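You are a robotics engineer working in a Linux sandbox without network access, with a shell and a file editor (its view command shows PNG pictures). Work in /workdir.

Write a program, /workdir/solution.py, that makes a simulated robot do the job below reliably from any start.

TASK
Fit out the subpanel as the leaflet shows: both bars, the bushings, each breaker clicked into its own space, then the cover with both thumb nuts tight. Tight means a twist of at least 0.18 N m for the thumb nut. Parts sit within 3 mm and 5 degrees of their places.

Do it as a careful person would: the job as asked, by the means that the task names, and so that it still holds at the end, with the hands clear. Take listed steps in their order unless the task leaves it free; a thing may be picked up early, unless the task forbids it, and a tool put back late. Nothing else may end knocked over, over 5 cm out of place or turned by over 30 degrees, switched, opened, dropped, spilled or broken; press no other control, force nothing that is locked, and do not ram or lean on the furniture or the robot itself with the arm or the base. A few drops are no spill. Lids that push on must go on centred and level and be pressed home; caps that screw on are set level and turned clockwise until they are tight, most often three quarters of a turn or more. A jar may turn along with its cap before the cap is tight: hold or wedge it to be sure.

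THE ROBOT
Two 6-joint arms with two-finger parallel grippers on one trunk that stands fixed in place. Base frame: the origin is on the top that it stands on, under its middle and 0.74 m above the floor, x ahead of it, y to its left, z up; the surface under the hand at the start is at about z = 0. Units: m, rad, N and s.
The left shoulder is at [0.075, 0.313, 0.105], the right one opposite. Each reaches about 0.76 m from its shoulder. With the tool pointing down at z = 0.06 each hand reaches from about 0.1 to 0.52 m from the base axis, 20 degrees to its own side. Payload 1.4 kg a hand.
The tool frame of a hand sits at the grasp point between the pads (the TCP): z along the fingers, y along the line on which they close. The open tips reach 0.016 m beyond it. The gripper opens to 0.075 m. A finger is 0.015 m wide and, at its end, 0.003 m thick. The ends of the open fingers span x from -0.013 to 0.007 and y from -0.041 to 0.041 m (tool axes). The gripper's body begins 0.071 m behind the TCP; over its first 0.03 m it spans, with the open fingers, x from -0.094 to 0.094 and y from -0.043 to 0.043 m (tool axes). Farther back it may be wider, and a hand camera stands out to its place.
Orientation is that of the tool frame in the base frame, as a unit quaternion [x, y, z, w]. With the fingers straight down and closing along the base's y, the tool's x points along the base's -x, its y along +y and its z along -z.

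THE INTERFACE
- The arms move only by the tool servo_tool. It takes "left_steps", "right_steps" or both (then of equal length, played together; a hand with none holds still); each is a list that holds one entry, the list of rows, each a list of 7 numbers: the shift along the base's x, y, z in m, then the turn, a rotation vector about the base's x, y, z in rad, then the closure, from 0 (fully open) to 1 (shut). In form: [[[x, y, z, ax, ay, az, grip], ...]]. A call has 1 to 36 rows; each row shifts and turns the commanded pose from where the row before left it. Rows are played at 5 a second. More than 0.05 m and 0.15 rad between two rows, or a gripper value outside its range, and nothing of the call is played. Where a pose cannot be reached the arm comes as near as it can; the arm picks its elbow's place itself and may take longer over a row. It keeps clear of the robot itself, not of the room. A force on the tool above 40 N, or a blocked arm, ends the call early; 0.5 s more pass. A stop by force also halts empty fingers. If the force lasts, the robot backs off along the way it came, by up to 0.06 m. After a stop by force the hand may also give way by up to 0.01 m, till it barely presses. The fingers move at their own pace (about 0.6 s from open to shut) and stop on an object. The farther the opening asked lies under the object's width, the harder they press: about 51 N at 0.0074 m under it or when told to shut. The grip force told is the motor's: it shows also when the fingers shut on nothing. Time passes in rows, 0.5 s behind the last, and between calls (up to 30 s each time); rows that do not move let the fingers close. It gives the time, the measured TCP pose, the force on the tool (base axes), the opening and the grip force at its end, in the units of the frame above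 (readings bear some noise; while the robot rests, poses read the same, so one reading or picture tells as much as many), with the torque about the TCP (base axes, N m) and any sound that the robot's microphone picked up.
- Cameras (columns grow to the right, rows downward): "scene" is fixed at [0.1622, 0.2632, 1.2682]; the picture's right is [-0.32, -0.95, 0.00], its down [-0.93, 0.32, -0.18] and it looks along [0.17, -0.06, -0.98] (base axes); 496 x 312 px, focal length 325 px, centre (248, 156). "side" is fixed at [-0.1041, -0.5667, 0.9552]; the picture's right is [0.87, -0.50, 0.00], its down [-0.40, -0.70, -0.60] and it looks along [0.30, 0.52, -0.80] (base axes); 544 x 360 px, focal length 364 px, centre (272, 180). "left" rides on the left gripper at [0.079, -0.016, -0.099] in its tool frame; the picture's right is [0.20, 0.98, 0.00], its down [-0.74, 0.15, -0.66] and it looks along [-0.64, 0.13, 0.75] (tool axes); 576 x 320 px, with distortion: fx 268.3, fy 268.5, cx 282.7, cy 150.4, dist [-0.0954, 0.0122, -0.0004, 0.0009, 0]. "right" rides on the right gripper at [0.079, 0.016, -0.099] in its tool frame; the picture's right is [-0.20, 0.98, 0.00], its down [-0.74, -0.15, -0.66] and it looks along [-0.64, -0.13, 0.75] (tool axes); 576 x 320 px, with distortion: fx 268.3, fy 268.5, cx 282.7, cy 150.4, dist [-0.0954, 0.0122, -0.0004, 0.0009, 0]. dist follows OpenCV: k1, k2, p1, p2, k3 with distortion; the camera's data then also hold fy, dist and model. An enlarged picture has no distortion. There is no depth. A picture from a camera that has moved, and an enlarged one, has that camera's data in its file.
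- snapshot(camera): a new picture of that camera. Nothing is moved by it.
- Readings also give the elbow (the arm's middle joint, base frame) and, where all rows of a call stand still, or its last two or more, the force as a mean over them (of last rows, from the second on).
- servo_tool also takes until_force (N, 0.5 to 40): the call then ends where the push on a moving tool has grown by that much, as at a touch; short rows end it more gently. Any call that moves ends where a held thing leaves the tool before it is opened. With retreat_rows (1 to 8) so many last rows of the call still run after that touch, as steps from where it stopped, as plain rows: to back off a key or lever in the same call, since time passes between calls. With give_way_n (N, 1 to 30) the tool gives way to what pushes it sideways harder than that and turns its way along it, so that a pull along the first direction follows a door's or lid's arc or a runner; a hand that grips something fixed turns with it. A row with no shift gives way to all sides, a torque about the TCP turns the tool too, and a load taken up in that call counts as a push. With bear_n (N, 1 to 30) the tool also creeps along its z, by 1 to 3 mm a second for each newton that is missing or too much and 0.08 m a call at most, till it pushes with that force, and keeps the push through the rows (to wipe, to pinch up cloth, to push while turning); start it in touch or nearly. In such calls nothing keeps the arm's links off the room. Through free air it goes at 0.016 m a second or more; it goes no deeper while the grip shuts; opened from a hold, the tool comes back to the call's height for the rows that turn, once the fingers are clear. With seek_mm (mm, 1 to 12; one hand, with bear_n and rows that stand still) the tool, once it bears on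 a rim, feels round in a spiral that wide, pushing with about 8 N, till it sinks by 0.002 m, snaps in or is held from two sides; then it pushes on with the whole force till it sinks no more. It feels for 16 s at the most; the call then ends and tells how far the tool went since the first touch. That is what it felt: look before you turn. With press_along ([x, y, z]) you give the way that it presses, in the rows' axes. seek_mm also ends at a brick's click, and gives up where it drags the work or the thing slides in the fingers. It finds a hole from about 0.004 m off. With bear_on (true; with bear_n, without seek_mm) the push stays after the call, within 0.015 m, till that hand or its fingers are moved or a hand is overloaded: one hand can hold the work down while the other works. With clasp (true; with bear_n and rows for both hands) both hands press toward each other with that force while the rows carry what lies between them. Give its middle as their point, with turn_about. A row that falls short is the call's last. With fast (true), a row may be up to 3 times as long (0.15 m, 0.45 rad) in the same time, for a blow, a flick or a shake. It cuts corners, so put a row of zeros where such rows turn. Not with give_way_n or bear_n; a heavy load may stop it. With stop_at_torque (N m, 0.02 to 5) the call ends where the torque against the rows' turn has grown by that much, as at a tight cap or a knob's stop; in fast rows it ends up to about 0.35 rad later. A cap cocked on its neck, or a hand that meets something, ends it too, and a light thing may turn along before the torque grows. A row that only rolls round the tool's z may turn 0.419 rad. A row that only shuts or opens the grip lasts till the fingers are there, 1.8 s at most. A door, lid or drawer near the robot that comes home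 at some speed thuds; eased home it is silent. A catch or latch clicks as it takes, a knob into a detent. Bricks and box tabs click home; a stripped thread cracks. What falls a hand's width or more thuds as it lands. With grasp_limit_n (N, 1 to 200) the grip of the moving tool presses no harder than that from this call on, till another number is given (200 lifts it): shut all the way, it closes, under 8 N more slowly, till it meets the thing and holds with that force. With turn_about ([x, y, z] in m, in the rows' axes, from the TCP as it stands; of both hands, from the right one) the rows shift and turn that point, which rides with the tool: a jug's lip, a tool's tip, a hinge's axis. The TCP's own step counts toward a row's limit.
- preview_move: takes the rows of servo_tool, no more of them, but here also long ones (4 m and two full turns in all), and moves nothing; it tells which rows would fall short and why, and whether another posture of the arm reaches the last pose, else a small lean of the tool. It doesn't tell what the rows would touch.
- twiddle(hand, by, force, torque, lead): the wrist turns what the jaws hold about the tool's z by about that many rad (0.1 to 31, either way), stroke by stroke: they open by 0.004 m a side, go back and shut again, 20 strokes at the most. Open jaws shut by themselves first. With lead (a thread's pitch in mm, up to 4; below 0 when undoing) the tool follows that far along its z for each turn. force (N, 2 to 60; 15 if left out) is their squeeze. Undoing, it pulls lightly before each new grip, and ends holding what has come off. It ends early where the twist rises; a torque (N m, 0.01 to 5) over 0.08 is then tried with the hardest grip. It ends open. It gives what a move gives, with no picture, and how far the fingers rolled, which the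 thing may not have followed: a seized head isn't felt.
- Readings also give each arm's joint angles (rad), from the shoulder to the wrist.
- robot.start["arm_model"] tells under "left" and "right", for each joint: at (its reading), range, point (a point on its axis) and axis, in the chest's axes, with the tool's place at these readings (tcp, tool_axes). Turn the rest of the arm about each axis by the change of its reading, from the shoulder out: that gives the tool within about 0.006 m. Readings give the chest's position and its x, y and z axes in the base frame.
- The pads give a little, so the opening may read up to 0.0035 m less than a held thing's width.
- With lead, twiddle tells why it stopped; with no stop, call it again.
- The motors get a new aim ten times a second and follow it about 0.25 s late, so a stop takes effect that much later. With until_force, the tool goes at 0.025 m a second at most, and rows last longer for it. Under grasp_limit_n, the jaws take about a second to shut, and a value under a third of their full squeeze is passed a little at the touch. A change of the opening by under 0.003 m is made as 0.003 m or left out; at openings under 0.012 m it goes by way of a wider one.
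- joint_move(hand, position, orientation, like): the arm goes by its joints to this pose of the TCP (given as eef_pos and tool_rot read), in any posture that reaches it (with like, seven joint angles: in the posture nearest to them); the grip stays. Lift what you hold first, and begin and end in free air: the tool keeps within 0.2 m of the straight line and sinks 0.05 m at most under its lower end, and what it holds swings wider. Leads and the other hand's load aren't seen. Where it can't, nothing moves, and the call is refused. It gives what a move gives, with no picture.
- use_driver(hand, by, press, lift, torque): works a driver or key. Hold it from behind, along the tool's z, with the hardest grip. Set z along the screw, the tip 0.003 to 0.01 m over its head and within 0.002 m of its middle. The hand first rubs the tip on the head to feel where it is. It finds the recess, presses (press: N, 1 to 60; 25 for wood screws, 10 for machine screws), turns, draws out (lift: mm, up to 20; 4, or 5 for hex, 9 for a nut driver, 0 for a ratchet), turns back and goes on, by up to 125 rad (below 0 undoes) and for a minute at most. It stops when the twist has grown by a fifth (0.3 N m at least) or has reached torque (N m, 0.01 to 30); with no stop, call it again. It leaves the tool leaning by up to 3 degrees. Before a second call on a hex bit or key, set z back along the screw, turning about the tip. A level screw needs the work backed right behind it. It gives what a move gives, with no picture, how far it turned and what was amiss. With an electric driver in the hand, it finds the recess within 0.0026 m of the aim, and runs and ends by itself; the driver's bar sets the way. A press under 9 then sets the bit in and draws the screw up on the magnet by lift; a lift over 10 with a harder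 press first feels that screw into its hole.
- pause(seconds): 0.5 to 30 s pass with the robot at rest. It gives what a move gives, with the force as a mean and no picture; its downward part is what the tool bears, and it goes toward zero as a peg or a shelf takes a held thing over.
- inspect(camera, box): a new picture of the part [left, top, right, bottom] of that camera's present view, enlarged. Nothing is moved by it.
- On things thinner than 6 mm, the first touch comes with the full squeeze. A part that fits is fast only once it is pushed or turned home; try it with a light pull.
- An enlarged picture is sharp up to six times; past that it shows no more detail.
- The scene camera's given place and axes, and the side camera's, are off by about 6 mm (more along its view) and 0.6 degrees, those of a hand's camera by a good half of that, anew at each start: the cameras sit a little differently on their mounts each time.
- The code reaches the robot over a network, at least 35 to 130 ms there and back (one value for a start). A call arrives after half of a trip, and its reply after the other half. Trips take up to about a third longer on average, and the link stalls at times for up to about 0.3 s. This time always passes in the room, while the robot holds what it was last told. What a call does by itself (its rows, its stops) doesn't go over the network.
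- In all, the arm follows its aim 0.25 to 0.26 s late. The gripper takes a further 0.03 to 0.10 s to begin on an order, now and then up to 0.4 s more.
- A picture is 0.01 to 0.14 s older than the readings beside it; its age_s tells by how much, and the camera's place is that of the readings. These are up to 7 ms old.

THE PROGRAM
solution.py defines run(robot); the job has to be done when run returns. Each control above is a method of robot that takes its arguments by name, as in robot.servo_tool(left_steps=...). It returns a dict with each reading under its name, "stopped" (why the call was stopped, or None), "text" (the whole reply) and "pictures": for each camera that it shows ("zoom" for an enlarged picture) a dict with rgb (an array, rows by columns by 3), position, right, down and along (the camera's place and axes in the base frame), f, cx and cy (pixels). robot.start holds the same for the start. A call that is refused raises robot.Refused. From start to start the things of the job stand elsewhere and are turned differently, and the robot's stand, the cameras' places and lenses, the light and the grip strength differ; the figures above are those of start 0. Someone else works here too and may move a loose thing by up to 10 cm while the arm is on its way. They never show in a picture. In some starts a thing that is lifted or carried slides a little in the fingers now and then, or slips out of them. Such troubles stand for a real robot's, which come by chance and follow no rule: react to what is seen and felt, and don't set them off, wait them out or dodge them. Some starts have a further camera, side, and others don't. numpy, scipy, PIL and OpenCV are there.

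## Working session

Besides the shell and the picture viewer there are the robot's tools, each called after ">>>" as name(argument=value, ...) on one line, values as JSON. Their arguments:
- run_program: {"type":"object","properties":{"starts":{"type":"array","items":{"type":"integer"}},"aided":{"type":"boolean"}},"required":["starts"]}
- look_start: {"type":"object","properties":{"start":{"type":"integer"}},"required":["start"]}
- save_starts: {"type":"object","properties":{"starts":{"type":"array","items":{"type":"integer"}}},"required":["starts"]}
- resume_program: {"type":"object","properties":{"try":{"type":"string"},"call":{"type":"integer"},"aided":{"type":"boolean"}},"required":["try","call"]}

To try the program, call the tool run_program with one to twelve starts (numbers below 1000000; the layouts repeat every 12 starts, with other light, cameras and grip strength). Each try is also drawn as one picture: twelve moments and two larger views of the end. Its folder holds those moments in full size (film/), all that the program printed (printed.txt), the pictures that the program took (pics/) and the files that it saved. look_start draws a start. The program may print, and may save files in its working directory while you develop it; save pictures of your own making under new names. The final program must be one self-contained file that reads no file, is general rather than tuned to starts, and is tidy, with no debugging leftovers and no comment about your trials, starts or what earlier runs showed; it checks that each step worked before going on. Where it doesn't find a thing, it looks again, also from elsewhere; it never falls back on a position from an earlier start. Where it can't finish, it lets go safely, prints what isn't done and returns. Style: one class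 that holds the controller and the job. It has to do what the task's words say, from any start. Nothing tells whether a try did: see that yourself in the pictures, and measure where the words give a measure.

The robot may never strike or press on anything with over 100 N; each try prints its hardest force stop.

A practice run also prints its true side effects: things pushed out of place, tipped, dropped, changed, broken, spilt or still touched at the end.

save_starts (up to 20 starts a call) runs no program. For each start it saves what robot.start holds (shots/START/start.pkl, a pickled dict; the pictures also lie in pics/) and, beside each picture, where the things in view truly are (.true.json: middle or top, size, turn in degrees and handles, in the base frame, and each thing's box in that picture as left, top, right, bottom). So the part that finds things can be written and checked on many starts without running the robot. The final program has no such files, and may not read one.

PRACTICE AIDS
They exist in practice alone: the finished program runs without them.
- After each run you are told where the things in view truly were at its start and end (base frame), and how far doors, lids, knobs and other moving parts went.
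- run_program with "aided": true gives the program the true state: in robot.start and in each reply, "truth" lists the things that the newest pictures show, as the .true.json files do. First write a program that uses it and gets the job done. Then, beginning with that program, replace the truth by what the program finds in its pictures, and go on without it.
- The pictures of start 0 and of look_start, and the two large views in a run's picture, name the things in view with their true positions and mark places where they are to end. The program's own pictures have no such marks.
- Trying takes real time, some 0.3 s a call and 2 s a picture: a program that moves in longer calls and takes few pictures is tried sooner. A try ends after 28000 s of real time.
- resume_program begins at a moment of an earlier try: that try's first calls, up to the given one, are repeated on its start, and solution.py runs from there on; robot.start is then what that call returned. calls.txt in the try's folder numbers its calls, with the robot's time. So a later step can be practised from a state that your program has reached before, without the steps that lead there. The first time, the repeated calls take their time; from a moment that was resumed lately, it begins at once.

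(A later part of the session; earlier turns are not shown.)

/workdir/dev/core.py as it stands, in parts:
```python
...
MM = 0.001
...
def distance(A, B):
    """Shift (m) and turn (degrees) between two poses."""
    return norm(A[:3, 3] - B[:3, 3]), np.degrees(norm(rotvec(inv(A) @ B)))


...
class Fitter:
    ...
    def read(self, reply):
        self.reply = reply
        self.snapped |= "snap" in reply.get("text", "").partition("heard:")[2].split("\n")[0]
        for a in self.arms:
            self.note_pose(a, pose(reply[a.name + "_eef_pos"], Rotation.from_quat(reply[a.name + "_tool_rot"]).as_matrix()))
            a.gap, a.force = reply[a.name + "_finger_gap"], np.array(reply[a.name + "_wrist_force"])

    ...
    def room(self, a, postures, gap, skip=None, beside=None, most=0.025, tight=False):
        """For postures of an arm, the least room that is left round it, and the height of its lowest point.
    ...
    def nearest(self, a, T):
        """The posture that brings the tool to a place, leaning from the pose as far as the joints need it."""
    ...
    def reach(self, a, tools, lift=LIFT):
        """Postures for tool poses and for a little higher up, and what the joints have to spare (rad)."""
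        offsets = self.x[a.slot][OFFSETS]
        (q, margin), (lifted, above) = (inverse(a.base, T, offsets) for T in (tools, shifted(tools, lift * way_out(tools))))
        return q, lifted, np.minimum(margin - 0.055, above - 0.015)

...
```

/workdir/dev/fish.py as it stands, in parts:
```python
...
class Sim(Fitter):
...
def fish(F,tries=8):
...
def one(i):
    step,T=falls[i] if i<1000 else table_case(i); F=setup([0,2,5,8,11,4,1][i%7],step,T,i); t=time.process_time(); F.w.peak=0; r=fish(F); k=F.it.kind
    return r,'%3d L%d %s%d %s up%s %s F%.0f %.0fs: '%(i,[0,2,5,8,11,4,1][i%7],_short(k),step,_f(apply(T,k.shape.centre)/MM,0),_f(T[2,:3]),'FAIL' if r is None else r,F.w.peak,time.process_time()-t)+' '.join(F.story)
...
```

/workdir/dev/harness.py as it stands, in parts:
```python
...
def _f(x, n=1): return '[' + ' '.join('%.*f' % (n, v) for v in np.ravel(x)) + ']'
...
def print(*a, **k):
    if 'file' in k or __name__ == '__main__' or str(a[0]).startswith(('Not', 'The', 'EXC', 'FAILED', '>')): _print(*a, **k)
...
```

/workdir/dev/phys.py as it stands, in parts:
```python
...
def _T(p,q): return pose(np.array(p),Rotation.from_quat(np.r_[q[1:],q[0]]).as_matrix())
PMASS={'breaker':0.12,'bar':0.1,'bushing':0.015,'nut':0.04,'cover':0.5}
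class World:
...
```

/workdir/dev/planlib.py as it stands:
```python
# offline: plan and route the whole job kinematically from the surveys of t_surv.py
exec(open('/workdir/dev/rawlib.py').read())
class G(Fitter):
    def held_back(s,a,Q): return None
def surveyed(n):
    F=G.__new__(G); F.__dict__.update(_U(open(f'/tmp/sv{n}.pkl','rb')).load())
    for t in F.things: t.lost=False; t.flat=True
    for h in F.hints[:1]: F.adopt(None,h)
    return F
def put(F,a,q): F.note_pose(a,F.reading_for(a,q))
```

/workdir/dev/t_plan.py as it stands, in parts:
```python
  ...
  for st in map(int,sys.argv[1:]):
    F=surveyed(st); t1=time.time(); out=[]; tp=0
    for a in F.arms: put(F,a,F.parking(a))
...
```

```bash
cd /workdir/dev; export OMP_NUM_THREADS=1 OPENBLAS_NUM_THREADS=1
sed -i "s/'bushing':0.015/'bushing':0.09/; s/'nut':0.04/'nut':0.07/" phys.py
cat > /tmp/d1.py <<'E'
exec(open('/workdir/dev/fish.py').read())
LIM=14
_ap=Sim.approach
def ap(s,a,t,G,o):
    T0=t.T; r=_ap(s,a,t,G,o); print(' appr',a.name,r,'moved',_f(distance(T0,t.T)[0]/MM),_f(distance(T0,t.T)[1]),'up',_f(t.T[2,:3]),'at',_f(t.T[:3,3]/MM,0),'z',_f((t.T@G)[:3,2]),'tcp',_f(G[:3,3]/MM,0),'margin',_f(s.reach(a,(t.T@G)[None])[2],2),'room',_f(s.room(a,s.nearest(a,t.T@G)[None],o,t)[0]/MM)); return r
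Sim.approach=ap
print(one(1000)[1])
E
python3 /tmp/d1.py 2>&1 | head -12
```

```text
 appr right True moved [1.5] [2.5] up [0.0 0.0 -1.0] at [121 135 18] z [0.7 0.1 -0.7] tcp [10 0 -3] margin [0.41] room [3.8]
 appr left False moved [61.9] [90.0] up [0.0 0.0 -1.0] at [441 -78 18] z [0.0 -0.5 0.9] tcp [3 0 20] margin [-0.85] room [-363.7]
 appr right True moved [1.5] [0.6] up [0.0 0.0 -1.0] at [440 -79 18] z [0.0 -0.0 -1.0] tcp [-2 0 -4] margin [0.14] room [5.5]
 appr left True moved [0.6] [1.4] up [0.0 0.0 -1.0] at [439 -124 18] z [0.5 -0.5 -0.7] tcp [-10 0 -3] margin [1.21] room [14.6]
 appr left False moved [60.4] [90.0] up [0.0 0.0 -1.0] at [15 118 18] z [0.6 -0.0 0.8] tcp [-9 0 18] margin [-0.95] room [-267.9]
 appr right True moved [0.5] [1.5] up [0.0 0.0 -1.0] at [16 118 18] z [-0.7 0.0 -0.7] tcp [10 0 -3] margin [0.24] room [7.2]
 appr left False moved [60.5] [90.1] up [0.0 0.0 -1.0] at [438 -79 18] z [-0.0 -0.5 0.9] tcp [3 0 20] margin [-0.78] room [-312.4]
 appr right True moved [2.0] [7.9] up [0.0 0.0 -1.0] at [440 -79 18] z [0.0 -0.0 -1.0] tcp [-2 0 -4] margin [0.14] room [4.8]
 appr left True moved [1.2] [0.7] up [0.0 0.0 -1.0] at [439 -124 18] z [0.5 -0.5 -0.7] tcp [-10 0 -3] margin [1.21] room [14.6]
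 appr left False moved [58.9] [90.0] up [0.0 0.0 -1.0] at [17 117 18] z [0.6 0.0 0.8] tcp [-9 0 18] margin [-0.95] room [-272.6]
 appr right True moved [0.2] [1.2] up [0.0 0.0 -1.0] at [18 117 18] z [-0.7 -0.0 -0.7] tcp [10 0 -3] margin [0.15] room [6.5]
 appr left False moved [59.9] [90.0] up [0.0 0.0 -1.0] at [440 -80 18] z [-0.0 -0.5 0.9] tcp [3 0 20] margin [-0.79] room [-311.0]
```

```bash
cd /workdir/dev; export OMP_NUM_THREADS=1 OPENBLAS_NUM_THREADS=1
(python3 t_plan.py 0 1 2 3 4 5 > /tmp/p1.txt 2>&1 &  python3 t_plan.py 6 7 8 9 10 11 > /tmp/p2.txt 2>&1; wait); cat /tmp/p1.txt /tmp/p2.txt | cut -c1-200; grep -n "TIPS" ../src/*.py | cut -c1-160
```

```text
Traceback (most recent call last):
  File "/workdir/dev/t_plan.py", line 20, in <module>
    l=go(a,th.T@g.pick,g.opening); F.hand_over(th,a,F.tool(a)@inv(g.G),spread(*[1]*6)); th.grasp=g
  File "/workdir/dev/t_plan.py", line 8, in go
    try: F.route(a,q,gap)
         ~~~~~~~^^^^^^^^^
  File "<string>", line 1647, in route
AttributeError: 'G' object has no attribute 'rng'
Traceback (most recent call last):
  File "/workdir/dev/t_plan.py", line 20, in <module>
    l=go(a,th.T@g.pick,g.opening); F.hand_over(th,a,F.tool(a)@inv(g.G),spread(*[1]*6)); th.grasp=g
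  File "/workdir/dev/t_plan.py", line 8, in go
    try: F.route(a,q,gap)
         ~~~~~~~^^^^^^^^^
  File "<string>", line 1647, in route
AttributeError: 'G' object has no attribute 'rng'
../src/f_sense.py:11:TIPS = (0, 12, -12, 24, -24)
../src/g_move.py:309:        ways = self.tipped(grasps, TIPS if every_rest else (0,))
../src/h_job.py:236:        grasps, thing = self.tipped([self.present_grasp(a.held)], TIPS + (36, -36)), a.held
```

```bash
cd /workdir; cat src/f_sense.py
```

```text
# ---------------------------------------------------------------- the controller and the job

BREAKERS = ["orange", "yellow", "white", "blue", "yellow", "yellow", "white"]
STOCK = {"box": 1, "leaflet": 1, "cover": 1, "carton": 1, **{c + " breaker": BREAKERS.count(c) for c in BREAKERS},
         "bushing": 3, "ground bar": 1, "neutral bar": 1, "nut": 2}
SEARCHES = [["box"], ["cover"], ["carton"], [name for name in STOCK if "breaker" in name],
            ["bushing"], ["ground bar"], ["neutral bar"], ["nut"]]
BYSTANDERS = {"leaflet": 15 * MM, "carton": 8 * MM}
TIPS = (0, 12, -12, 24, -24)
LIFT, HOVER, CELL = 0.022, 0.045, 0.004
TABLE_CORNER, TABLE_CELLS = np.array([-0.15, -1.05]), (240, 525)


class Fitter:
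    """Holds what is known of the arms, the cameras and the things in one Kalman filter, and does the job.

    A step that goes wrong raises RuntimeError; the job then looks round and tries it anew.
    """

    def __init__(self, robot):
        start = robot.start
        self.robot, self.things, self.box, self.banned, self.hints = robot, [], None, [], []
        self.busy, self.snapped, self.backdrop, self.rng = False, False, None, np.random.default_rng(0)
        self.x, self.P = np.zeros(0), np.zeros((0, 0))
        self.slats, self.to_slats = np.zeros(TABLE_CELLS, np.uint8), np.ones(TABLE_CELLS)
        self.arms = [NS(name=hand, plate=pose(np.add(start["chest position"], start["arm_model"][hand]["point"][0]) * [1, 1, 0]),
                        slot=self.allot(ARM_GUESS, ARM_DOUBT), q=None, held=None, opening=OPEN, astray=False) for hand in HANDS]
        for a in self.arms:
            self.anchor(a)
        self.scene = NS(name="scene", slot=self.allot(np.zeros(6), spread(5, 5, 10, 0.6, 0.6, 0.6)))
        self.read(start)
        for source in [self.scene, *self.arms]:
            v = view(start["pictures"][source.name])
            source.size, source.f, source.c = np.array(v.blind.shape[::-1]), v.f, v.c
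            source.lens = v.T if source is self.scene else inv(source.read) @ v.T

    # ------------------------------------------------------------ what is known

    def allot(self, mean, doubt):
        slot = slice(len(self.x), len(self.x) + len(mean))
        self.x, self.P = np.r_[self.x, mean], np.pad(self.P, (0, len(mean)))
        self.P[slot, slot] = doubt
        return slot

    def fade(self, slot, keep, doubt):
        """Keep only a share of what is known of some numbers, and add doubt."""
        self.x[slot] *= keep
        self.P[slot] *= keep
        self.P[:, slot] *= keep
        self.P[slot, slot] += doubt

    def learn(self, H, off, doubt):
        """Take in a measurement that is off by so much from what was expected, give or take a covariance."""
        gain = self.P @ H.T @ inv(doubt)
        self.x += gain @ off
        self.P -= gain @ H @ self.P
        self.P = (self.P + self.P.T) / 2
        for t in self.things:
            t.T = about(apply(t.T, t.kind.shape.centre), self.x[t.slot]) @ t.T
            self.x[t.slot] = 0
        for a in self.arms:
            a.base = a.plate @ twist(self.x[a.slot][BASE])

    def anchor(self, a):
        """Take in that the readings are right to some millimetres over the table in front of an arm."""
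        for ahead in (0.19, 0.39):
            read, H = a.plate @ pose([ahead, 0, 0.03]) @ DOWN, np.zeros((3, len(self.x)))
            q = inverse(a.plate, read)[0]
            H[:, a.slot] = rates(lambda learnt: true_tool(a.plate, q, learnt)[:3, 3], self.x[a.slot])
            self.learn(H, (read - true_tool(a.plate, q, self.x[a.slot]))[:3, 3], H @ self.P @ H.T + (4 * MM) ** 2 * np.eye(3))

    def read(self, reply):
        self.reply = reply
        self.snapped |= "snap" in reply.get("text", "").partition("heard:")[2].split("\n")[0]
        for a in self.arms:
            self.note_pose(a, pose(reply[a.name + "_eef_pos"], Rotation.from_quat(reply[a.name + "_tool_rot"]).as_matrix()))
            a.gap, a.force = reply[a.name + "_finger_gap"], np.array(reply[a.name + "_wrist_force"])

    def note_pose(self, a, read):
        q = inverse(a.plate, read)[0]
        keep = 1 if a.q is None else np.exp(-norm(q - a.q) / 0.8)
        self.fade(slice(a.slot.start + LOCAL.start, a.slot.start + LOCAL.stop), keep, (1 - keep ** 2) * LOCAL_SPREAD)
        a.read, a.q = read, q

    def posture(self, a):
        """The angles at which the joints truly stand."""
        return a.q + bend(a.plate, a.q, self.x[a.slot])

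    @staticmethod
    def skeleton(a, q):
        """The frames of an arm's links; what was learnt about its base only holds from the forearm on."""
        return links(a.plate, q)[:3] + links(a.base, q)[3:]

    def tool(self, a):
        return true_tool(a.plate, a.q, self.x[a.slot])

    def eye(self, source, learnt=None):
        learnt = self.x[source.slot] if learnt is None else learnt
        if source is self.scene:
            return source.lens @ twist(learnt)
        return true_tool(source.plate, source.q, learnt) @ source.lens @ twist(learnt[MOUNT])

    def frame(self, parent):
        """A thing's pose is kept in the frame of what bears it: the table (None), the box or an arm."""
        return np.eye(4) if parent is None else self.box.T if parent is self.box else self.tool(parent)

    def place_of(self, thing):
        return self.frame(thing.parent) @ thing.T

    def on_table(self, k, T):
        """Whether a pose is that of a thing that lies flat outside the box."""
        return lies_flat(k, T) and (self.box is None or (np.abs(apply(inv(self.box.T) @ T, k.shape.centre)[:2]) > (0.095, 0.145)).any())

    def hand_over(self, thing, parent, place, doubt):
        """Note that something else bears a thing now; the doubt is in that one's axes."""
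        thing.parent, thing.T, thing.flat = parent, inv(self.frame(parent)) @ place, parent is None and self.on_table(thing.kind, place)
        self.fade(thing.slot, 0, doubt)
        for a in self.arms:
            a.held = thing if parent is a else None if a.held is thing else a.held
            self.x[a.slot][LOAD] = MASS.get(a.held.kind.family, 0.02) if a.held else 0

    def lose(self, thing):
        """Note that a thing is no longer where it was; it can only be seen again there if it lies on the table."""
        if not thing.flat:
            self.hand_over(thing, None, settled(thing.kind, self.place_of(thing)), lying_spread(thing.kind, 8, 8))
        thing.lost = True

    def loosen(self, thing, doubt):
        """Allow for a held thing having shifted and turned about the fingers' pads."""
        L = lever(apply(thing.T, thing.kind.shape.centre) - [0, 0, 0.01])
        self.fade(thing.slot, 1, L @ doubt @ L.T)

    def loose(self):
        return [t for t in self.things if t.parent is None and t is not self.box]

    # ------------------------------------------------------------ looking

    def shot(self, source, box):
        return self.robot.inspect(camera=source.name, box=[float(b) for b in box])["pictures"]["zoom"]

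    def picture(self, source, around=None):
        """A picture with the robot masked out. A hand's camera can zoom in round some points."""
        if source is self.scene:
            tiles = [[self.shot(source, np.r_[source.size * (i, j), source.size * (i + 1, j + 1)] / 3)
                      for i in range(3)] for j in range(3)]
            v = view({**tiles[0][0], "rgb": np.vstack([np.hstack([tile["rgb"] for tile in row]) for row in tiles])})
        else:
            low, size = np.zeros(2), source.size
            if around is not None:
                uv = pixels(NS(T=self.eye(source), f=source.f, c=source.c), around).clip(0, size)
                finest = source.f / norm(around.mean(0) - self.eye(source)[:3, 3]) / 3300
                size = size * ((np.ptp(uv, axis=0) + 24) / size).max().clip(min(finest, 1), 1)
                low = ((uv.min(0) + uv.max(0) - size) / 2).clip(0, source.size - size)
            v = view(self.shot(source, np.r_[low, low + size]))
            self.note_pose(source, v.T @ inv(source.lens))
        v.source, v.T = source, self.eye(source)
        v.rates = rates(lambda learnt: untwist(self.eye(source, learnt) @ inv(v.T)), self.x[source.slot])
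        bodies = TRUNK + [apply(a.plate, FOOT.corners) for a in self.arms]
        for a in self.arms:
            parts = arm_bodies(self.skeleton(a, self.posture(a)), a.name, a.gap)
            bodies += parts[:3] if a is source else parts
        blot(v, bodies, 0 if source is not self.scene else 5 if self.busy else 16)
        if source is not self.scene:
            blot(v, [apply(self.tool(source), body) for body in hand_bodies(source.name, source.gap)[:-2]], int(v.f / 90))
        return v

    def covering(self, v, thing):
        """The shapes and places of the things that may hide part of one in a picture."""
        def outline(t):
            uv = pixels(v, apply(self.place_of(t), t.kind.shape.corners))
            return uv.min(0), uv.max(0)
        low, high = outline(thing)
        return [(t.kind.shape, self.place_of(t)) for t in self.things if t is not thing and not t.lost
                and (outline(t)[0] < high).all() and (outline(t)[1] > low).all()]

    def sensitivity(self, v, thing):
        """How a thing's pose, as a picture shows it, depends on all that the filter holds."""
        centre, H = apply(self.place_of(thing), thing.kind.shape.centre), np.zeros((6, len(self.x)))
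        H[:, v.source.slot] = -lever(centre) @ v.rates
        if thing.parent is v.source:
            H[:, v.source.slot][:, np.r_[:MOUNT.start, LOAD]] = 0
        elif thing.parent is not None and thing.parent is self.box:
            H[:, self.box.slot] = lever(centre - apply(self.box.T, self.box.kind.shape.centre))
        H[:, thing.slot] = np.kron(np.eye(2), self.frame(thing.parent)[:3, :3])
        return H

    def observe(self, v, thing):
        """Find a thing near where it is expected and learn from it. True if it is there, None if it is out of sight."""
        k, place, H, others = thing.kind, self.place_of(thing), self.sensitivity(v, thing), self.covering(v, thing)
        doubt = H @ self.P @ H.T + spread(*[0.2] * 6)
        found = track(v, k, place, doubt, others)
        found.seen = None if found.count < 25 else found.match > 0.3
        if v.odds is not None and thing.flat and thing is not self.box:
            found.verdict = verdict = judge(v, k, found.T, others)
            found.seen = True if plausible(verdict, -0.4) else False if verdict.shown > 0.6 else None
            if found.seen and verdict.score < CERTAIN and verdict.shown > 0.6:
                found.seen = judge(v, k, polish(v, k, found.T, 12, 12).T, others).score < verdict.score + 0.25
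        if found.seen and k.cap and thing.parent is not self.box:
            thing.votes = min(thing.votes + toggle_vote(v, k.shape, found.T, others), 1.2)
            if thing.votes < 0:
                thing.T, thing.votes = thing.T @ rz(180), 1 - thing.votes
                return self.observe(v, thing)
        if found.seen:
            noise = inv(found.info + inv(spread(*[300] * 6)))
            off = (np.eye(6) + noise @ inv(4 * doubt)) @ apart(k.shape, found.T, place)
            noise = noise * (1 + found.count / 150) + spread(*[0.15] * 6)
            found.surprise = off @ np.linalg.solve(doubt + noise, off)
            self.learn(H, off, (doubt + noise) * max(1, found.surprise / 20))
            v.T = self.eye(v.source)
        return found

    def tell_from_twins(self, v, thing):
        """See in a close picture whether a small part is turned over in a way that hardly shows. Tells whether it is."""
        k, place, H, others = thing.kind, self.place_of(thing), self.sensitivity(v, thing), self.covering(v, thing)
        if k.cap or k.name == "cover":
            return False
        doubt = H @ self.P @ H.T + spread(0.5, 0.5, 0.5, 0.6, 0.6, 0.6)
        found = track(v, k, place, doubt, others)
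        twins = [settled(k, found.T @ twin) if thing.flat else found.T @ twin for twin in k.twins]
        scores = [f.count * (f.match - 0.4) for f in (track(v, k, T, doubt, others) for T in twins)]
        if max(scores) < max(found.count * (found.match - 0.32), 10):
            return False
        thing.T = thing.T @ inv(found.T) @ twins[np.argmax(scores)]
        return True

    def check(self, v, first=()):
        """Go over the things that a picture should show well. Those that it doesn't show count as lost."""
        read_colours(v)
        for thing in [self.box] * (self.box is not None) + list(first) + [t for t in self.loose() if t not in first]:
            centre = apply(thing.T, thing.kind.shape.centre)
            large = v.f * thing.kind.size / norm(centre - v.T[:3, 3]) > (12 if v.source is self.scene else 20)
            if large and (thing.flat or not thing.lost) and thing.kind.name not in BYSTANDERS and apply(inv(v.T), centre)[2] > 0.03:
                seen = self.observe(v, thing).seen
                if seen:
                    thing.lost = False
                elif seen is not None and thing is not self.box:
                    self.lose(thing)

    def missing(self, name):
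        return STOCK[name] - sum(t.kind.name == name and not t.lost for t in self.things)

    def search(self, v):
        """Look in a checked picture for the things that are missing. Doubtful finds are kept as hints."""
        rest = NS(**{**vars(v), "blind": v.blind.copy(), "odds": v.odds.copy(), "strokes": {}})
        close, doubtful = v.source is not self.scene, []
        for found in find_leaflet(v) if self.missing("leaflet") and not close else ():
            self.adopt(v, found)
        for thing in self.things:
            if not thing.lost:
                blot(rest, [apply(self.place_of(thing), solid) for solid in thing.kind.shape.solids],
                     12 if thing.kind.name == "leaflet" else 2)
        for names in SEARCHES:
            kinds, rest.T = [KINDS[name] for name in names if self.missing(name)], v.T
            if kinds:
                certain, others = find(rest, kinds, sum(map(self.missing, names)), self.busy,
                                       CERTAIN_NEAR if close or kinds[0].size >= 0.1 else CERTAIN)
                doubtful += others
                for found in certain:
                    if self.missing(found.kind.name):
                        self.adopt(v, found)
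        hints = self.hints + [NS(kind=f.kind, T=f.T, score=f.score + 0.2 * close, close=close, visited=close)
                              for f in doubtful if self.missing(f.kind.name) and plausible(judge(rest, f.kind, f.T))]
        self.hints = []
        for hint in sorted(hints, key=lambda h: (not h.visited, -h.score)):
            if self.missing(hint.kind.name) and all(h.kind is not hint.kind or distance(h.T, hint.T)[0] > 0.04 for h in self.hints):
                self.hints.append(hint)
        if not close:
            self.map_slats(rest)

    def adopt(self, v, found):
        """Take note of a loose thing that was found."""
        k, flat = found.kind, self.on_table(found.kind, found.T)
        lost = sorted((t for t in self.things if t.lost and t.kind is k), key=lambda t: distance(t.T, found.T)[0])
        self.things = [t for t in self.things if t not in lost[:1]]
        thing = NS(slot=self.allot(np.zeros(6), lying_spread(k, 15, 7) if flat else spread(*[2.5] * 6)), kind=k, parent=None,
                   lost=False, flat=flat, votes=0.0, T=settled(k, found.T) if flat and k.name != "cover" else found.T)
        self.things.append(thing)
        if k.name == "box":
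            self.box = thing
        if v is not None and k.name not in BYSTANDERS:
            self.observe(v, thing)
        return thing

    def silhouettes(self, v):
        """The pixels of a scene picture that show the robot or a small loose thing."""
        mask = v.blind.copy()
        for thing in [t for t in self.loose() if not t.lost and t.kind.size < 0.1]:
            paint(mask, v, apply(thing.T, thing.kind.shape.corners))
        return cv2.dilate(mask, np.ones((9, 9), np.uint8)) > 0

    def note_backdrop(self, v):
        """Keep how the room looks from above without the small loose things."""
        self.backdrop = np.where(self.silhouettes(v)[..., None], np.nan if self.backdrop is None else self.backdrop, v.grey)

    def novelties(self, v, k):
        """How clearly each pixel of a scene picture shows something new, and the patches that could be a thing of a kind."""
        change = v.grey - self.backdrop
        change = norm(change - np.nanmedian(change[::4, ::4], axis=(0, 1)), axis=2)
        novel = np.nan_to_num(np.clip(change / np.nanmedian(change[::4, ::4]) / 3 - 1, 0, 1), nan=0.6) * (v.odds[-1] > 0) * ~self.silhouettes(v)
        mask = cv2.morphologyEx((novel > 0.7).astype(np.uint8), cv2.MORPH_OPEN, np.ones((2, 2), np.uint8))
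        count, labels = cv2.connectedComponents(cv2.dilate(mask, np.ones((9, 9), np.uint8)))
        areas = np.bincount(labels[mask > 0], minlength=count) / (k.shape.area.sum() / 4 * (v.f / v.T[2, 3]) ** 2)
        patches = [np.argwhere((labels == i) & (mask > 0))[:, ::-1] for i in np.argsort(np.abs(np.log(areas + 1e-6)))[:6] if areas[i] > 0.08]
        return novel, [p for p in patches if -0.15 < on_level(v, p.mean(0), 0.0)[0] < 0.85]

    def map_slats(self, v):
        """Note where the cover's wooden stand lies, or may lie hidden under it."""
        for cover in [t for t in self.loose() if t.kind.name == "cover" and not t.lost and not self.slats.any()]:
            cells = np.stack(np.meshgrid(*map(np.arange, TABLE_CELLS), indexing="ij"), -1) * CELL + TABLE_CORNER
            points = np.dstack([cells, np.full(TABLE_CELLS, 0.008)])
            local = np.abs(apply(inv(cover.T), points))
            brown = lookup(v.odds, COLOURS.index("brown"), pixels(v, points)) > 0.3
            brown = cv2.morphologyEx(brown.astype(np.uint8), cv2.MORPH_OPEN, np.ones((2, 2), np.uint8))
            self.slats = (brown & (norm(local, axis=2) < 0.35) | (local[..., :2] < (0.097, 0.147)).all(-1)).astype(np.uint8)
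            self.to_slats = cv2.distanceTransform(1 - self.slats, cv2.DIST_L2, 5) * CELL
```

```bash
cd /workdir/dev; export OMP_NUM_THREADS=1 OPENBLAS_NUM_THREADS=1
sed -i 's/    F=surveyed(st); t1=time.time(); out=\[\]; tp=0/    F=surveyed(st); t1=time.time(); out=[]; tp=0; F.rng=np.random.default_rng(0); F.banned=[]\n    for t in F.things: t.flat=True/' t_plan.py
(python3 t_plan.py 0 1 2 3 4 5 > /tmp/p1.txt 2>&1 &  python3 t_plan.py 6 7 8 9 10 11 > /tmp/p2.txt 2>&1; wait); cat /tmp/p1.txt /tmp/p2.txt | cut -c1-200
```

```text
Traceback (most recent call last):
  File "/workdir/dev/t_plan.py", line 21, in <module>
    l=go(a,th.T@g.pick,g.opening); F.hand_over(th,a,F.tool(a)@inv(g.G),spread(*[1]*6)); th.grasp=g
  File "/workdir/dev/t_plan.py", line 11, in go
    put(F,a,q); return F.leeway(a,F.nearest(a,T)[None])[0]/MM
                       ~~~~~~~~^^^^^^^^^^^^^^^^^^^^^^^^
TypeError: Fitter.leeway() missing 1 required positional argument: 'gap'
Traceback (most recent call last):
  File "/workdir/dev/t_plan.py", line 21, in <module>
    l=go(a,th.T@g.pick,g.opening); F.hand_over(th,a,F.tool(a)@inv(g.G),spread(*[1]*6)); th.grasp=g
  File "/workdir/dev/t_plan.py", line 11, in go
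    put(F,a,q); return F.leeway(a,F.nearest(a,T)[None])[0]/MM
                       ~~~~~~~~^^^^^^^^^^^^^^^^^^^^^^^^
TypeError: Fitter.leeway() missing 1 required positional argument: 'gap'
```

```bash
cd /workdir; sed -n 255,368p src/d_find.py; cat dev/sab.py; cat dev/loclib.py
```

```text
    i = i[::max(1, len(i) // 120)]
    centre, root = apply(T, s.centre), np.linalg.cholesky(doubt)
    uv, n = edge_normals(v, s, T, i)
    layer = np.round(np.arctan2(n[:, 1], n[:, 0]) * 8 / np.pi).astype(int) % 8
    rates = pixel_rates(v, apply(T, s.edge[i]), centre) @ root
    wander = np.sqrt((rates ** 2).sum((1, 2)).mean())
    if wander > 1.2:
        points, tint, share = facing_spots(v, s, T, 80)
        spots, spot_rates = pixels(v, points), pixel_rates(v, points, centre) @ root
        draws, width = 1.5 * rng.normal(size=(int(min(150 * wander, 3000)), 6)), 1.5
        for blur in [b for b in (6, 3) if b < wander / 2] + [1.5, 1.5]:
            scores = lookup(strokes(v, blur), layer, uv + np.moveaxis(rates @ draws.T, -1, 0)).mean(1) * blur / 1.5
            if v.odds is not None:
                scores += 0.3 * lookup(v.odds, tint, spots + np.moveaxis(spot_rates @ draws.T, -1, 0)) @ share
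            best = draws[np.argsort(0.001 * (draws ** 2).sum(1) - scores)[:20]]
            width *= 0.45
            draws = np.vstack([best, np.repeat(best, 25, 0) + width * rng.normal(size=(500, 6))])
        picked = [np.zeros(6)]
        for draw in best:
            if len(picked) < 3 and all(np.sqrt(((rates @ (draw - old)) ** 2).sum(1).mean()) > 2.5 for old in picked):
                picked.append(draw)
        starts = [about(centre, root @ draw) @ T for draw in picked]
    fits = [fit(v, s, start, 4 * doubt, (5, 3, 2) if wander > 1.2 else (3, 2), others, T) for start in starts]
    for f in fits:
        off = apart(s, f.T, T)
        f.surprise = off @ np.linalg.solve(doubt, off)
    return max(fits, key=lambda f: f.match - 0.002 * f.surprise)


# ---------------------------------------------------------------- finding things that fell and lie anyhow

def relief(v, shapes):
    """For each pixel, the height of the surface that it should show: of the table or of shapes at their places."""
    eye, size = v.T[:3, 3], v.blind.shape[::-1]
    rays = on_level(v, np.stack(np.meshgrid(*map(np.arange, size)), -1), 0.0) - eye
    share = np.ones(v.blind.shape)
    for s, T in shapes:
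        for solid, hull in zip(s.solids, s.hulls):
            uv = pixels(v, apply(T, solid)).clip(0, size).astype(int)
            window = tuple(slice(low, high + 1) for low, high in zip(uv.min(0)[::-1], uv.max(0)[::-1]))
            rate = rays[window] @ (T[:3, :3] @ hull[:, :3].T) + 1e-12
            t = -(hull[:, :3] @ apply(inv(T), eye) + hull[:, 3]) / rate
            enter, leave = np.where(rate < 0, t, 0).max(-1), np.where(rate > 0, t, 9).min(-1)
            share[window] = np.where(enter < leave, np.minimum(enter, share[window]), share[window])
    return np.where(v.blind > 0, 1, eye[2] + share * rays[..., 2])[None]


def weigh_pixels(v, shapes, novel=None):
    """Note in a picture what may hide a thing, and how each pixel speaks for a new thing of each colour."""
    like = v.odds + (1 - v.odds[-1]) / 2
    plain = np.isin(COLOURS, ("dark", "grey", "white"))[:, None, None]
    v.heights = relief(v, shapes)
    v.heights[:, [0, -1]] = v.heights[:, :, [0, -1]] = 1
    v.evidence = 0.4 * (like + np.where(plain, 0.3, like) - 1) if novel is None else 1.5 * (like + novel - 1)


def likelihoods(views, ground, k, T, blur, count):
    """How well some pictures, and what lies beneath, speak for a thing at each of many poses."""
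    s = k.shape
    e, p = (np.argsort((np.arange(len(points)) * 0.618034) % 1)[:n] for points, n in ((s.edge, count), (s.spot, count // 2)))
    edges, spots, along, skin = apply(T, s.edge[e]), apply(T, s.spot[p]), apply(T, s.edge[e] + MM * s.along[e]), apply(T, k.skin[::2])
    above = skin[..., 2] - lookup(ground.heights, 0, pixels(ground, skin))
    total = -3 * (above < -2 * MM).mean(1) - 40 * np.maximum(above.min(1) - 3 * MM, 0)
    for v in views:
        eye = ((v.T[:3, 3] - T[:, :3, 3])[:, None] @ T[:, :3, :3])[:, 0]
        one, two = (eye @ side[e].T > (s.edge[e] * side[e]).sum(1) for side in (s.side1, s.side2))
        uv = pixels(v, edges)
        step = pixels(v, along) - uv
        layer = np.rint(np.arctan2(step[..., 0], -step[..., 1]) * 8 / np.pi).astype(int) % 8
        shown = np.where(s.rounded[e], one ^ two, one | two) & (edges[..., 2] > lookup(v.heights, 0, uv) - 2 * MM)
        lines = strokes(v, blur)
        total += 5 * (shown * ((lookup(lines, layer, uv) - lookup(lines.mean(0)[None], 0, uv)) * blur / 1.5 - 0.06)).mean(1)
        uv = pixels(v, spots)
        area = np.maximum(eye / norm(eye, axis=1)[:, None] @ s.facing[p].T, 0) * (spots[..., 2] > lookup(v.heights, 0, uv) - 2 * MM)
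        total += (area * lookup(v.evidence, s.tint[p], uv) * telling_areas(s, T)[:, p]).sum(1) * 4 / s.area[p].sum()
    return total


def locate(views, shapes, k, patch, rng):
    """The pose of a thing that shows round some pixels of the first picture, however it lies on other shapes."""
    middle, centre = on_level(views[0], patch.mean(0), 0.03), k.shape.centre
    ground = NS(T=pose(middle * [1, 1, 0] + 30 * UP) @ DOWN, f=20000, c=np.array([170, 170]), blind=np.zeros((340, 340), np.uint8))
    ground.heights = relief(ground, shapes)

    def jostled(T, shift, angle):
        R = Rotation.from_rotvec(rng.normal(size=(len(T), 3)) * np.reshape(angle, (-1, 1))).as_matrix()
        moved = T.copy()
        moved[:, :3, :3] = R @ T[:, :3, :3]
        return shifted(moved, (T - moved)[:, :3, :3] @ centre + rng.normal(size=(len(T), 3)) * shift)

    def scores(T, blur, count):
        return np.concatenate([likelihoods(views, ground, k, part, blur, count) for part in np.array_split(T, 1 + len(T) // 1500)])

    count = 40000
    T = rz(rng.uniform(0, 360, count)) @ np.array(k.rests)[rng.integers(len(k.rests), size=count)]
    T = jostled(T, 0, rng.choice([0.03, 0.25] + [1.5] * (k.name != "cover"), count))
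    uv = patch.mean(0) + (patch[rng.integers(len(patch), size=count)] - patch.mean(0)) * rng.uniform(0, 1, (count, 1)) ** 2
    heights, sink = np.full((count, 1), 0.03), rng.choice([100, 100, 92, 80], count)
    for _ in range(2):
        T = shifted(T, on_level(views[0], uv, heights) - apply(T, centre[None])[:, 0])
        skin = apply(T, k.skin[::3])
        under = np.sort(lookup(ground.heights, 0, pixels(ground, skin)) - skin[..., 2], 1)
        heights = heights + under[np.arange(count), (under.shape[1] - 1) * sink // 100, None]
    T = shifted(T, on_level(views[0], uv, heights) - apply(T, centre[None])[:, 0])
    T = T[np.argsort(-scores(T, 4, 60))[:600]]
    for keep, size, blur in ((300, 6, 4), (150, 5, 4), (80, 4, 3), (50, 3, 3), (0, 0, 0), (60, 2, 1.5), (30, 1.2, 1.5), (10, 0.7, 1.5), (1, 0.4, 1.5)):
        if not keep:
            T = np.concatenate([T, (T[:12, None] @ np.array(k.twins)).reshape(-1, 4, 4)]) if k.twins else T
            continue
        brood = 6000 // len(T) if blur > 2 else 30
        tries = np.concatenate([T[None], jostled(np.tile(T, (brood, 1, 1)), size * MM * 0.6, size * MM * 0.8 / k.radius).reshape(brood, -1, 4, 4)])
        rated = scores(tries.reshape(-1, 4, 4), blur, 100 if blur > 2 else 400).reshape(brood + 1, -1)
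        T = tries[rated.argmax(0), np.arange(len(T))][np.argsort(-rated.max(0))[:keep]]
    return NS(kind=k, T=T[0], score=rated.max())
class Sab(Dev):
    LIMIT, SAME, TRIES = 4200, 4, 7
    def line_up(self, a, seat, entry):
        key = (a.held.kind.name, tuple(np.round(seat[:2, 3], 3))); done = vars(self).setdefault('dropped', set())
        rng = vars(self).setdefault('luck', np.random.default_rng(int(os.getcwd().split('start')[-1])))
        if key not in done and (a.held.kind.name != 'cover' or COVER) and rng.random() < SHARE:
            T0 = self.held_at(a, seat, entry)
            for _ in range(200):
                T = T0.copy(); T[:3, :3] = rz(rng.uniform(-30, 30))[:3, :3] @ T[:3, :3]
                T[:3, 3] = apply(self.box.T, np.array([rng.uniform(-0.1, 0.09), rng.uniform(-0.15, 0.15), 0]))
                T[2, 3] += rng.uniform(0.08, 0.11) + 0.02 * (a.held.kind.name in ('nut', 'cover')) - apply(T @ a.held.T, a.held.kind.shape.corners)[:, 2].min()
                q, m = inverse(a.base, T)
                if m > 0.15 and self.room(a, q[None], OPEN, beside=self.parking(self.other(a)))[0][0] > 0.01: break
            self.travel(a, q); done.add(key); self.log('DROP sabotage', a.held.kind.name, 'in box at', _f(apply(inv(self.box.T), T[:3, 3]) / MM, 0))
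            self.set_fingers(a, min(a.gap + 0.02, OPEN)); self.set_fingers(a, 0.0)
            raise RuntimeError('sabotage')
        done.add(key); super().line_up(a, seat, entry)
    def recover(self):
        self.count = vars(self).get('count', 0) + 1
        if self.count > self.TRIES: raise StopIteration
        super().recover()
    def persist(self, *a):
        self.count = 0; return super().persist(*a)
_locate = locate
def locate(views, shapes, k, patch, rng):
    t = time.process_time(); f = _locate(views, shapes, k, patch, rng); F = _F[0]
    os.makedirs('loc', exist_ok=True); n = F.robot.calls
    _P(open('loc/%d.pkl' % n, 'wb')).dump(dict(k=k, patch=patch, T=f.T, score=f.score, truth=F.robot.truth, things=[(t.kind, F.place_of(t)) for t in F.things if not t.lost],
        views=[dict(rgb=v.rgb, T=v.T, f=v.f, c=v.c, blind=v.blind) for v in views], backdrop=F.backdrop.astype(np.float16), sil=F.silhouettes(views[0])))
    F.log('  LOCATE', k.name, 'score %.2f' % f.score, _f(apply(inv(F.box.T) @ f.T, k.shape.centre) / MM, 0), 'up', _f(f.T[2, :3]), F.true_error(NS(kind=k, T=f.T, parent=None)), 'cpu %.0f' % (time.process_time() - t)); return f
_F = []
def guarded(body, robot, state=None):
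    F = Sab(robot, state); _F.append(F)
    try: body(F)
    except Exception as e:
        F.log(traceback.format_exc()); print('EXC', repr(e)[:200])
    F.mark('end')
def body(F):
    try: F.work()
    finally: F.cal()
SHARE, COVER = 0.8, False
exec(open('/workdir/dev/rawlib.py').read())
def loc(run,call):
    n,s=run.split('_'); d=NS(**_U(open(f'/workdir/runs/{int(n):03d}_start{s}/loc/{call}.pkl','rb')).load()); vs=[]
    for w in d.views:
        v=view(dict(rgb=w['rgb'],f=w['f'],cx=w['c'][0]+.5,cy=w['c'][1]+.5),w['T']); v.blind=w['blind']; read_colours(v); vs.append(v)
    d.views=vs; d.shapes=[(k.shape,T) for k,T in d.things]; d.box=[T for k,T in d.things if k.name=='box'][0]
    return d
def crop(v,items,point,size=0.16,out=330):
    u=pixels(v,point[None])[0]; r=size/2*v.f/norm(point-v.T[:3,3]); sc=out/(2*r)
    im=cv2.warpAffine(v.rgb[...,::-1],np.array([[sc,0,(r-u[0])*sc],[0,sc,(r-u[1])*sc]]),(out,out),flags=cv2.INTER_CUBIC)
    im=(255*(im/255)**0.7).astype(np.uint8)
    for s,T,col in items:
        for p in pixels(v,apply(T,s.edge[seen_edges(v,s,T)])): cv2.circle(im,tuple(np.round((p-u+r)*sc*8).astype(int)),6,col,-1,cv2.LINE_AA,3)
    return im
def locs(pat):
    return [(p.split('/')[3][:3]+'_'+p.split('start')[1].split('/')[0],int(os.path.basename(p)[:-4])) for p in sorted(glob.glob(f'/workdir/runs/{pat}*/loc/*.pkl'),key=lambda p:(os.path.dirname(p),int(os.path.basename(p)[:-4])))]
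```

```bash
cd /workdir/dev; export OMP_NUM_THREADS=1 OPENBLAS_NUM_THREADS=1
sed -i 's/F.leeway(a,F.nearest(a,T)\[None\])/F.leeway(a,F.nearest(a,T)[None],gap)/' t_plan.py
(python3 t_plan.py 0 1 2 3 4 5 > /tmp/p1.txt 2>&1 &  python3 t_plan.py 6 7 8 9 10 11 > /tmp/p2.txt 2>&1; wait); cat /tmp/p1.txt /tmp/p2.txt | cut -c1-200; cat harness.py full.py sm.sh
```

```text
0 plan 32 all 36 grba:l1*1.7(31>30)l1(10>10) whbr:r2*1.4(13>13)r0(42>48)l0(18>18) blbr:r2*1.4(13>13)r0(30>60)l0(12>12) yebr:l2*2.2(5>2)r0(30>60)l0(12>12)
1 plan 14 all 18 blbr:r0(30>60)*L-1l0(12>12) whbr:l2*1.5(15>15)l0(42>48)r0(18>18)
2 plan 25 all 31 neba:r1*1.9(12>2)r1(10>10) orbr:r2*1.6(40>40)r0(42>48)r0(0>0) blbr:r2*1.5(22>22)r0(42>48)r0(6>6) yebr:r2*1.4(39>39)r0(36>54)r0(6>6) yebr:r2*1.5(19>19)r0(30>60)r0(6>6)
3 plan 32 all 37 yebr:l2*1.4(16>16)r0(30>60)l0(12>12) yebr:l2*1.7(1>0)l0(42>48)l0(0>0) whbr:l2*1.5(9>9)r0(42>48)l0(12>12)
4 plan 17 all 21 grba:r1*1.8(35>34)r1(10>10) bu:r0(15>15)*L4 yebr:r2*1.5(40>40)r0(42>48)r0(6>6) whbr:r2*1.4(44>44)r0(42>48)r0(6>6)
5 plan 21 all 25 grba:l1*1.8(14>12)r1(10>10) yebr:r2*1.4(33>33)r0(42>48)r0(6>6) yebr:r2*1.4(47>47)r0(42>48)r0(6>6) whbr:r2*1.7(43>43)r0(42>48)r0(6>6)
6 plan 16 all 20 bu:r0(15>15)*L5 orbr:r2*1.5(9>7)r0(36>54)r0(6>6) yebr:r2*1.4(37>37)r0(42>48)r0(0>0)
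7 plan 14 all 18 bu:r0(20>20)*L5 yebr:r2*1.5(20>20)r0(36>54)r0(6>6)
8 plan 28 all 32 neba:l1*1.8(46>46)l1(10>10) grba:l1*1.7(47>47)l1(0>0) orbr:l0(36>54)*L-3l0(12>12) yebr:l2*1.5(1>1)l0(36>54)l0(6>6) yebr:l2*1.6(14>13)l0(30>60)l0(6>6)
9 plan 23 all 27 grba:r1*1.7(32>32)r1(10>10) bu:r0(20>20)*L6 yebr:r2*1.5(21>21)r0(30>60)r0(6>6) whbr:r2*1.4(41>41)r0(42>48)r0(6>6)
10 plan 19 all 24 grba:l1*2.1(42>41)r1(0>0)*L2 bu:r1(0>0)*L5 bu:r1(10>10)r0(20>20)*L4 whbr:r2*1.4(11>11)r0(42>48)r0(6>6) whbr:r2*1.5(16>16)r0(30>60)r0(6>6) nu:NOPLAN[106 -364]
11 plan 9 all 13 bu:l1(30>30)*L3 orbr:r2*1.3(36>36)l0(36>54)l0(6>6)
import pickle, time, os, traceback, json
np.set_printoptions(precision=4, suppress=True, linewidth=200)
def _f(x, n=1): return '[' + ' '.join('%.*f' % (n, v) for v in np.ravel(x)) + ']'
def _p(x): return _f(np.asarray(x)[:3] / MM) + _f(np.degrees(np.asarray(x)[3:]))
def _short(k): return ''.join(w[:2] for w in k.name.split())
_print = print
def print(*a, **k):
    if 'file' in k or __name__ == '__main__' or str(a[0]).startswith(('Not', 'The', 'EXC', 'FAILED', '>')): _print(*a, **k)
class Spy:
    def __init__(s, robot): s._r = robot; s.start = robot.start; s.Refused = robot.Refused; s.calls = 0; s.truth = None; s.pics = 0
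    def __getattr__(s, name):
        def call(**kw):
            s.calls += 1; r = getattr(s._r, name)(**kw); s.pics += name == 'inspect'
            if r.get('truth') is not None: s.truth = r['truth']
            return r
        return call
class _P(pickle.Pickler):
    def persistent_id(s, o): return o.name if isinstance(o, NS) and hasattr(o, 'yaws') else None
class _U(pickle.Unpickler):
    def persistent_load(s, n): return KINDS[n]
class Dev(Fitter):
    SAVE, LIMIT, SAME = True, 2600, 6
    def __init__(self, robot, state=None):
        self.out = open('log.txt', 'w'); self.t0 = time.time(); self.shown = None; self.npic = 0; spy = Spy(robot)
        if state:
            d = _U(open(state, 'rb')).load(); spy.calls = d.pop('calls'); self.__dict__.update(d); self.robot = spy; [vars(a).setdefault('astray', False) for a in self.arms]; vars(self).setdefault('rng', np.random.default_rng(0)); vars(self).setdefault('backdrop', None); [vars(t).setdefault('flat', t.parent is None and self.on_table(t.kind, t.T)) for t in self.things]
        else: super().__init__(spy)
    def log(self, *a):
        print('%4d %5.0f' % (self.robot.calls, self.reply.get('time_s', -1)), *a, file=self.out, flush=True)
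    def mark(self, tag):
        self.flush(); d = {k: v for k, v in self.__dict__.items() if k not in ('out', 'robot', 'shown', 't0', 'npic', 'persist')}
        d['reply'] = {k: v for k, v in self.reply.items() if k != 'pictures'}; d['calls'] = self.robot.calls
        _P(open('state_%d.pkl' % self.robot.calls, 'wb')).dump(d); self.log('== MARK', tag, 'real %.0f cpu %.0f pics %d rss %d' % (time.time() - self.t0, time.process_time(), self.robot.pics, __import__('resource').getrusage(0).ru_maxrss / 1000))
    def flush(self):
        if self.shown is not None:
            n, v, marks = self.shown; self.shown = None; sc = 1 if v.source is self.scene else 1.5
            im = cv2.resize(v.rgb[..., ::-1], None, fx=sc, fy=sc, interpolation=cv2.INTER_CUBIC)
            cs, _ = cv2.findContours(v.blind, cv2.RETR_LIST, cv2.CHAIN_APPROX_SIMPLE); cv2.polylines(im, [(c * sc).astype(np.int32) for c in cs], True, (255, 128, 0), 1)
            for uv, col in marks:
                for u in uv: cv2.circle(im, tuple(np.round(((u + .5) * sc - .5) * 8).astype(int)), 5, col, -1, cv2.LINE_AA, 3)
            cv2.putText(im, str(n), (4, 16), 0, 0.55, (255, 0, 255), 2); os.makedirs('ov', exist_ok=True); cv2.imwrite('ov/%d.jpg' % n, im, [cv2.IMWRITE_JPEG_QUALITY, 88])
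    def picture(self, source, around=None):
        self.flush(); v = super().picture(source, around); self.shown = (self.robot.calls, v, [])
        self.log('PIC', source.name, 'f %.0f' % v.f)
        if self.SAVE:
            os.makedirs('raw', exist_ok=True)
            _P(open('raw/%d.pkl' % self.robot.calls, 'wb')).dump(dict(jpg=cv2.imencode('.jpg', v.rgb, [cv2.IMWRITE_JPEG_QUALITY, 97, cv2.IMWRITE_JPEG_SAMPLING_FACTOR, cv2.IMWRITE_JPEG_SAMPLING_FACTOR_444])[1], T=v.T, f=v.f, c=v.c, blind=cv2.imencode('.png', v.blind)[1], source=source.name,
                tool=None if source is self.scene else self.tool(source), gap=getattr(source, 'gap', 0), truth=self.robot.truth,
                things=[(t.kind, self.place_of(t), 'table' if t.parent is None else 'box' if t.parent is self.box else 'hand', (lambda H: H @ self.P @ H.T)(self.sensitivity(v, t))) for t in self.things]))
        return v
    def true_error(self, thing):
        c = apply(self.place_of(thing), thing.kind.shape.centre); tr = [t for t in self.robot.truth or [] if thing.kind.name in t['name'].replace('double ', '')]
        if not tr: return ''
        t = min(tr, key=lambda t: norm(c - t['centre'])); return 'true-err ' + _f((c - t['centre']) / MM, 0) + ' tilt %s' % t['tilt']
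    def observe(self, v, thing):
        old, eye = self.place_of(thing), v.T; f = super().observe(v, thing); s = thing.kind.shape
        if distance(old, self.place_of(thing))[1] > 150: self.log('  FLIP', thing.kind.name); return f
        if f.count:
            w = NS(**{**vars(v), 'T': eye}); self.shown and self.shown[2].append((pixels(w, apply(f.T, s.edge[seen_edges(w, s, f.T, self.covering(w, thing))])), (0, 255, 0) if f.seen else (0, 0, 255)))
            j = getattr(f, 'verdict', None)
            self.log('  obs', _short(thing.kind), 'T' if thing.parent is None else 'B' if thing.parent is self.box else 'H', f.seen, 'n%d m%.2f s%.0f' % (f.count, f.match, getattr(f, 'surprise', -1)), _p(apart(s, f.T, old)), 'j%.2f sh%.2f' % (j.score, j.shown) if j else '', self.true_error(thing))
        return f
    def play(self, a, poses, origin=None, **o):
        r0 = a.read; r = super().play(a, poses, origin, **o); pickle.dump((a.name, r0, np.array(poses[-3:]), a.read, a.force, r, o), open('moves.pkl', 'ab')); txt = self.reply['text']
        odd = [l for l in txt.split('\n') if not l.startswith(('left', 'right', 'time_s', 'chest', 'truth', 'stopped'))]
        self.log('  mv', a.name[0], len(poses), _f(self.tool(a)[:3, 3] / MM), 'miss', _p(np.r_[a.read[:3, 3] - poses[-1][:3, 3], rotvec(a.read @ inv(poses[-1]))]), 'F', _f(a.force, 0), 'gap %.1f' % (a.gap / MM), 'tz %.2f' % self.reply[a.name + '_ft_torque'][2] if 'stop_at_torque' in o else '', o or '', (r or '')[:90], ' '.join(odd)[:300])
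        if not r and not o and distance(a.read, poses[-1])[0] > 0.008 and a.force[2] < 8: self.log('  TEXT', _f(a.q, 3), _f(self.reply[a.name + '_joint angles'], 3), [l[:400] for l in txt.split('\n') if not l.startswith(('left_', 'right_', 'time_s', 'chest', 'truth'))])
        if r and 'left the tool' in r: self.log('DROP', a.held and a.held.kind.name, _f(self.tool(a)[:3, 3] / MM, 0), 'box', _f(self.box.T[:2, 3] / MM, 0), r[:20], 'of', len(poses))
        return r
    def take(self, a, thing, g):
        self.log('TAKE', thing.kind.name, a.name, 'axis', g.axis, 'odd' * g.odd, 'lean %.0f' % np.degrees(np.arccos(np.clip(-(self.place_of(thing) @ g.pick)[2, 2], -1, 1))), _f(self.place_of(thing)[:3, 3] / MM, 0))
        r = super().take(a, thing, g); self.log('  in hand vs grasp', _p(untwist(thing.T @ g.G))) if r else self.log('  REPLAN'); return r
    def plan_drag(self, thing):
        m = super().plan_drag(thing); m and self.log('DRAG', thing.kind.name, m.arm.name, _f(thing.T[:3, 3] / MM, 0), _f(m.shift / MM, 0), 'z', _f((thing.T @ m.touch.G)[:3, 2], 2), 'open', m.touch.opening, 'cost %.2f' % m.cost); return m
    def drag(self, thing):
        r = super().drag(thing); self.log('  DRAGGED', r, _f(thing.T[:3, 3] / MM, 0), thing.lost); return r
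    def held_back(self, a, Q):
        r = super().held_back(a, Q); r and self.log('  HELDBACK', r, 'of', len(Q), 'leeway %.1f' % (self.leeway(a, Q, a.gap).min() / MM)); return r
    def put_down(self, a, place):
        self.log('PUT', _f(place[:3, 3] / MM, 0)); super().put_down(a, place)
    def where(self, thing, seat, tag=''):
        d, r = self.misfit(thing, seat); self.log('  FIT', tag, _f(d), _f(r))
    def enter(self, a, seat, entry, height):
        self.where(a.held, seat, 'lined'); super().enter(a, seat, entry, height); self.where(a.held, seat, 'entered')
    def press(self, a, force):
        r = super().press(a, force); self.log('  PRESS', r); return r
    def sits(self, a, thing):
        r = super().sits(a, thing); self.where(thing, thing.seat, 'sits %s' % r); return r
    def tell_from_twins(self, v, thing):
        r = super().tell_from_twins(v, thing); r and self.log('  TWIN', thing.kind.name, _f(self.place_of(thing)[2, :3]), self.true_error(thing)); return r
    def push_home(self, thing):
        self.log('PUSH'); return super().push_home(thing)
    def hand_over(self, thing, parent, place, doubt):
        if parent is thing.parent and parent in self.arms: self.log('  SLID', _p(apart(thing.kind.shape, place, self.place_of(thing))))
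        super().hand_over(thing, parent, place, doubt)
    def adopt(self, v, found):
        self.log('  ADOPT', found.kind.name, _f(found.T[:3, 3] / MM, 0), 'up', _f(found.T[2, :3]), 'score %.2f' % found.score); return super().adopt(v, found)
    def recover(self):
        if self.reply['time_s'] > self.LIMIT: raise TimeoutError('dev limit')
        self.log('RECOVER'); super().recover()
    def persist(self, what, work, *args):
        def logged(*a):
            try: work(*a)
            except Exception as e:
                self.log('!! TROUBLE', what, repr(e)[:300]); seen.append(repr(e))
                if len(seen) >= self.SAME and len(set(seen[-self.SAME:])) == 1: raise StopIteration
                raise
        self.log('STEP', what); seen = []
        try: r = super().persist(what, logged, *args)
        except StopIteration: r = False
        self.mark('done ' + what if r else 'FAILED ' + what); return r
    def cal(self):
        for a in self.arms: l = self.x[a.slot]; self.log('CAL', a.name, _f(np.degrees(l[:10]), 2), _p(l[BASE]), _p(l[MOUNT]))
        self.log('CAL scene', _p(self.x[self.scene.slot]), 'box', _p(untwist(self.box.T)))
def guarded(body, robot, state=None):
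    F = Dev(robot, state)
    try: body(F)
    except Exception as e:
        F.log(traceback.format_exc()); print('EXC', repr(e)[:200])
    F.mark('end')
def body(F):
    persist = F.persist; failed = []
    def go_on(what, work, *args):
        if what.startswith('tight') and failed and 'nut' in failed[-1] or what.endswith('nut') and any('cover' in f for f in failed): return True
        if not persist(what, work, *args):
            print('FAILED', what); failed.append(what)
            if any(a.held for a in F.arms): persist('withdraw', F.withdraw)
        return True
    F.persist = go_on
    try: F.work()
    finally: del F.persist; F.cal()
def run(robot): guarded(body,robot)
#!/bin/bash
# summary of a run: repeated troubles are counted
for d in "$@"; do for f in /workdir/runs/$d*/log.txt; do echo "== $f"; grep -h "LOCATE\|TWIN\|PUSH\|TROUBLE\|DROP\|FLIP\|FAILED\|SLID\|MARK end\|Traceback\|sits False" $f | sed 's/!! TROUBLE //; s/fitting the //; s/RuntimeError//; s/== MARK //' | cut -c1-${W:-120} | awk '{k=$0; sub(/^ *[0-9]+ +[0-9]+ /,"",k); if(k==p){n++}else{if(n)printf(" x%d",n+1); if(NR>1)print ""; printf("%s",$0); n=0}; p=k} END{if(n)printf(" x%d",n+1); print ""}' | head -${N:-25}; done; done
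```

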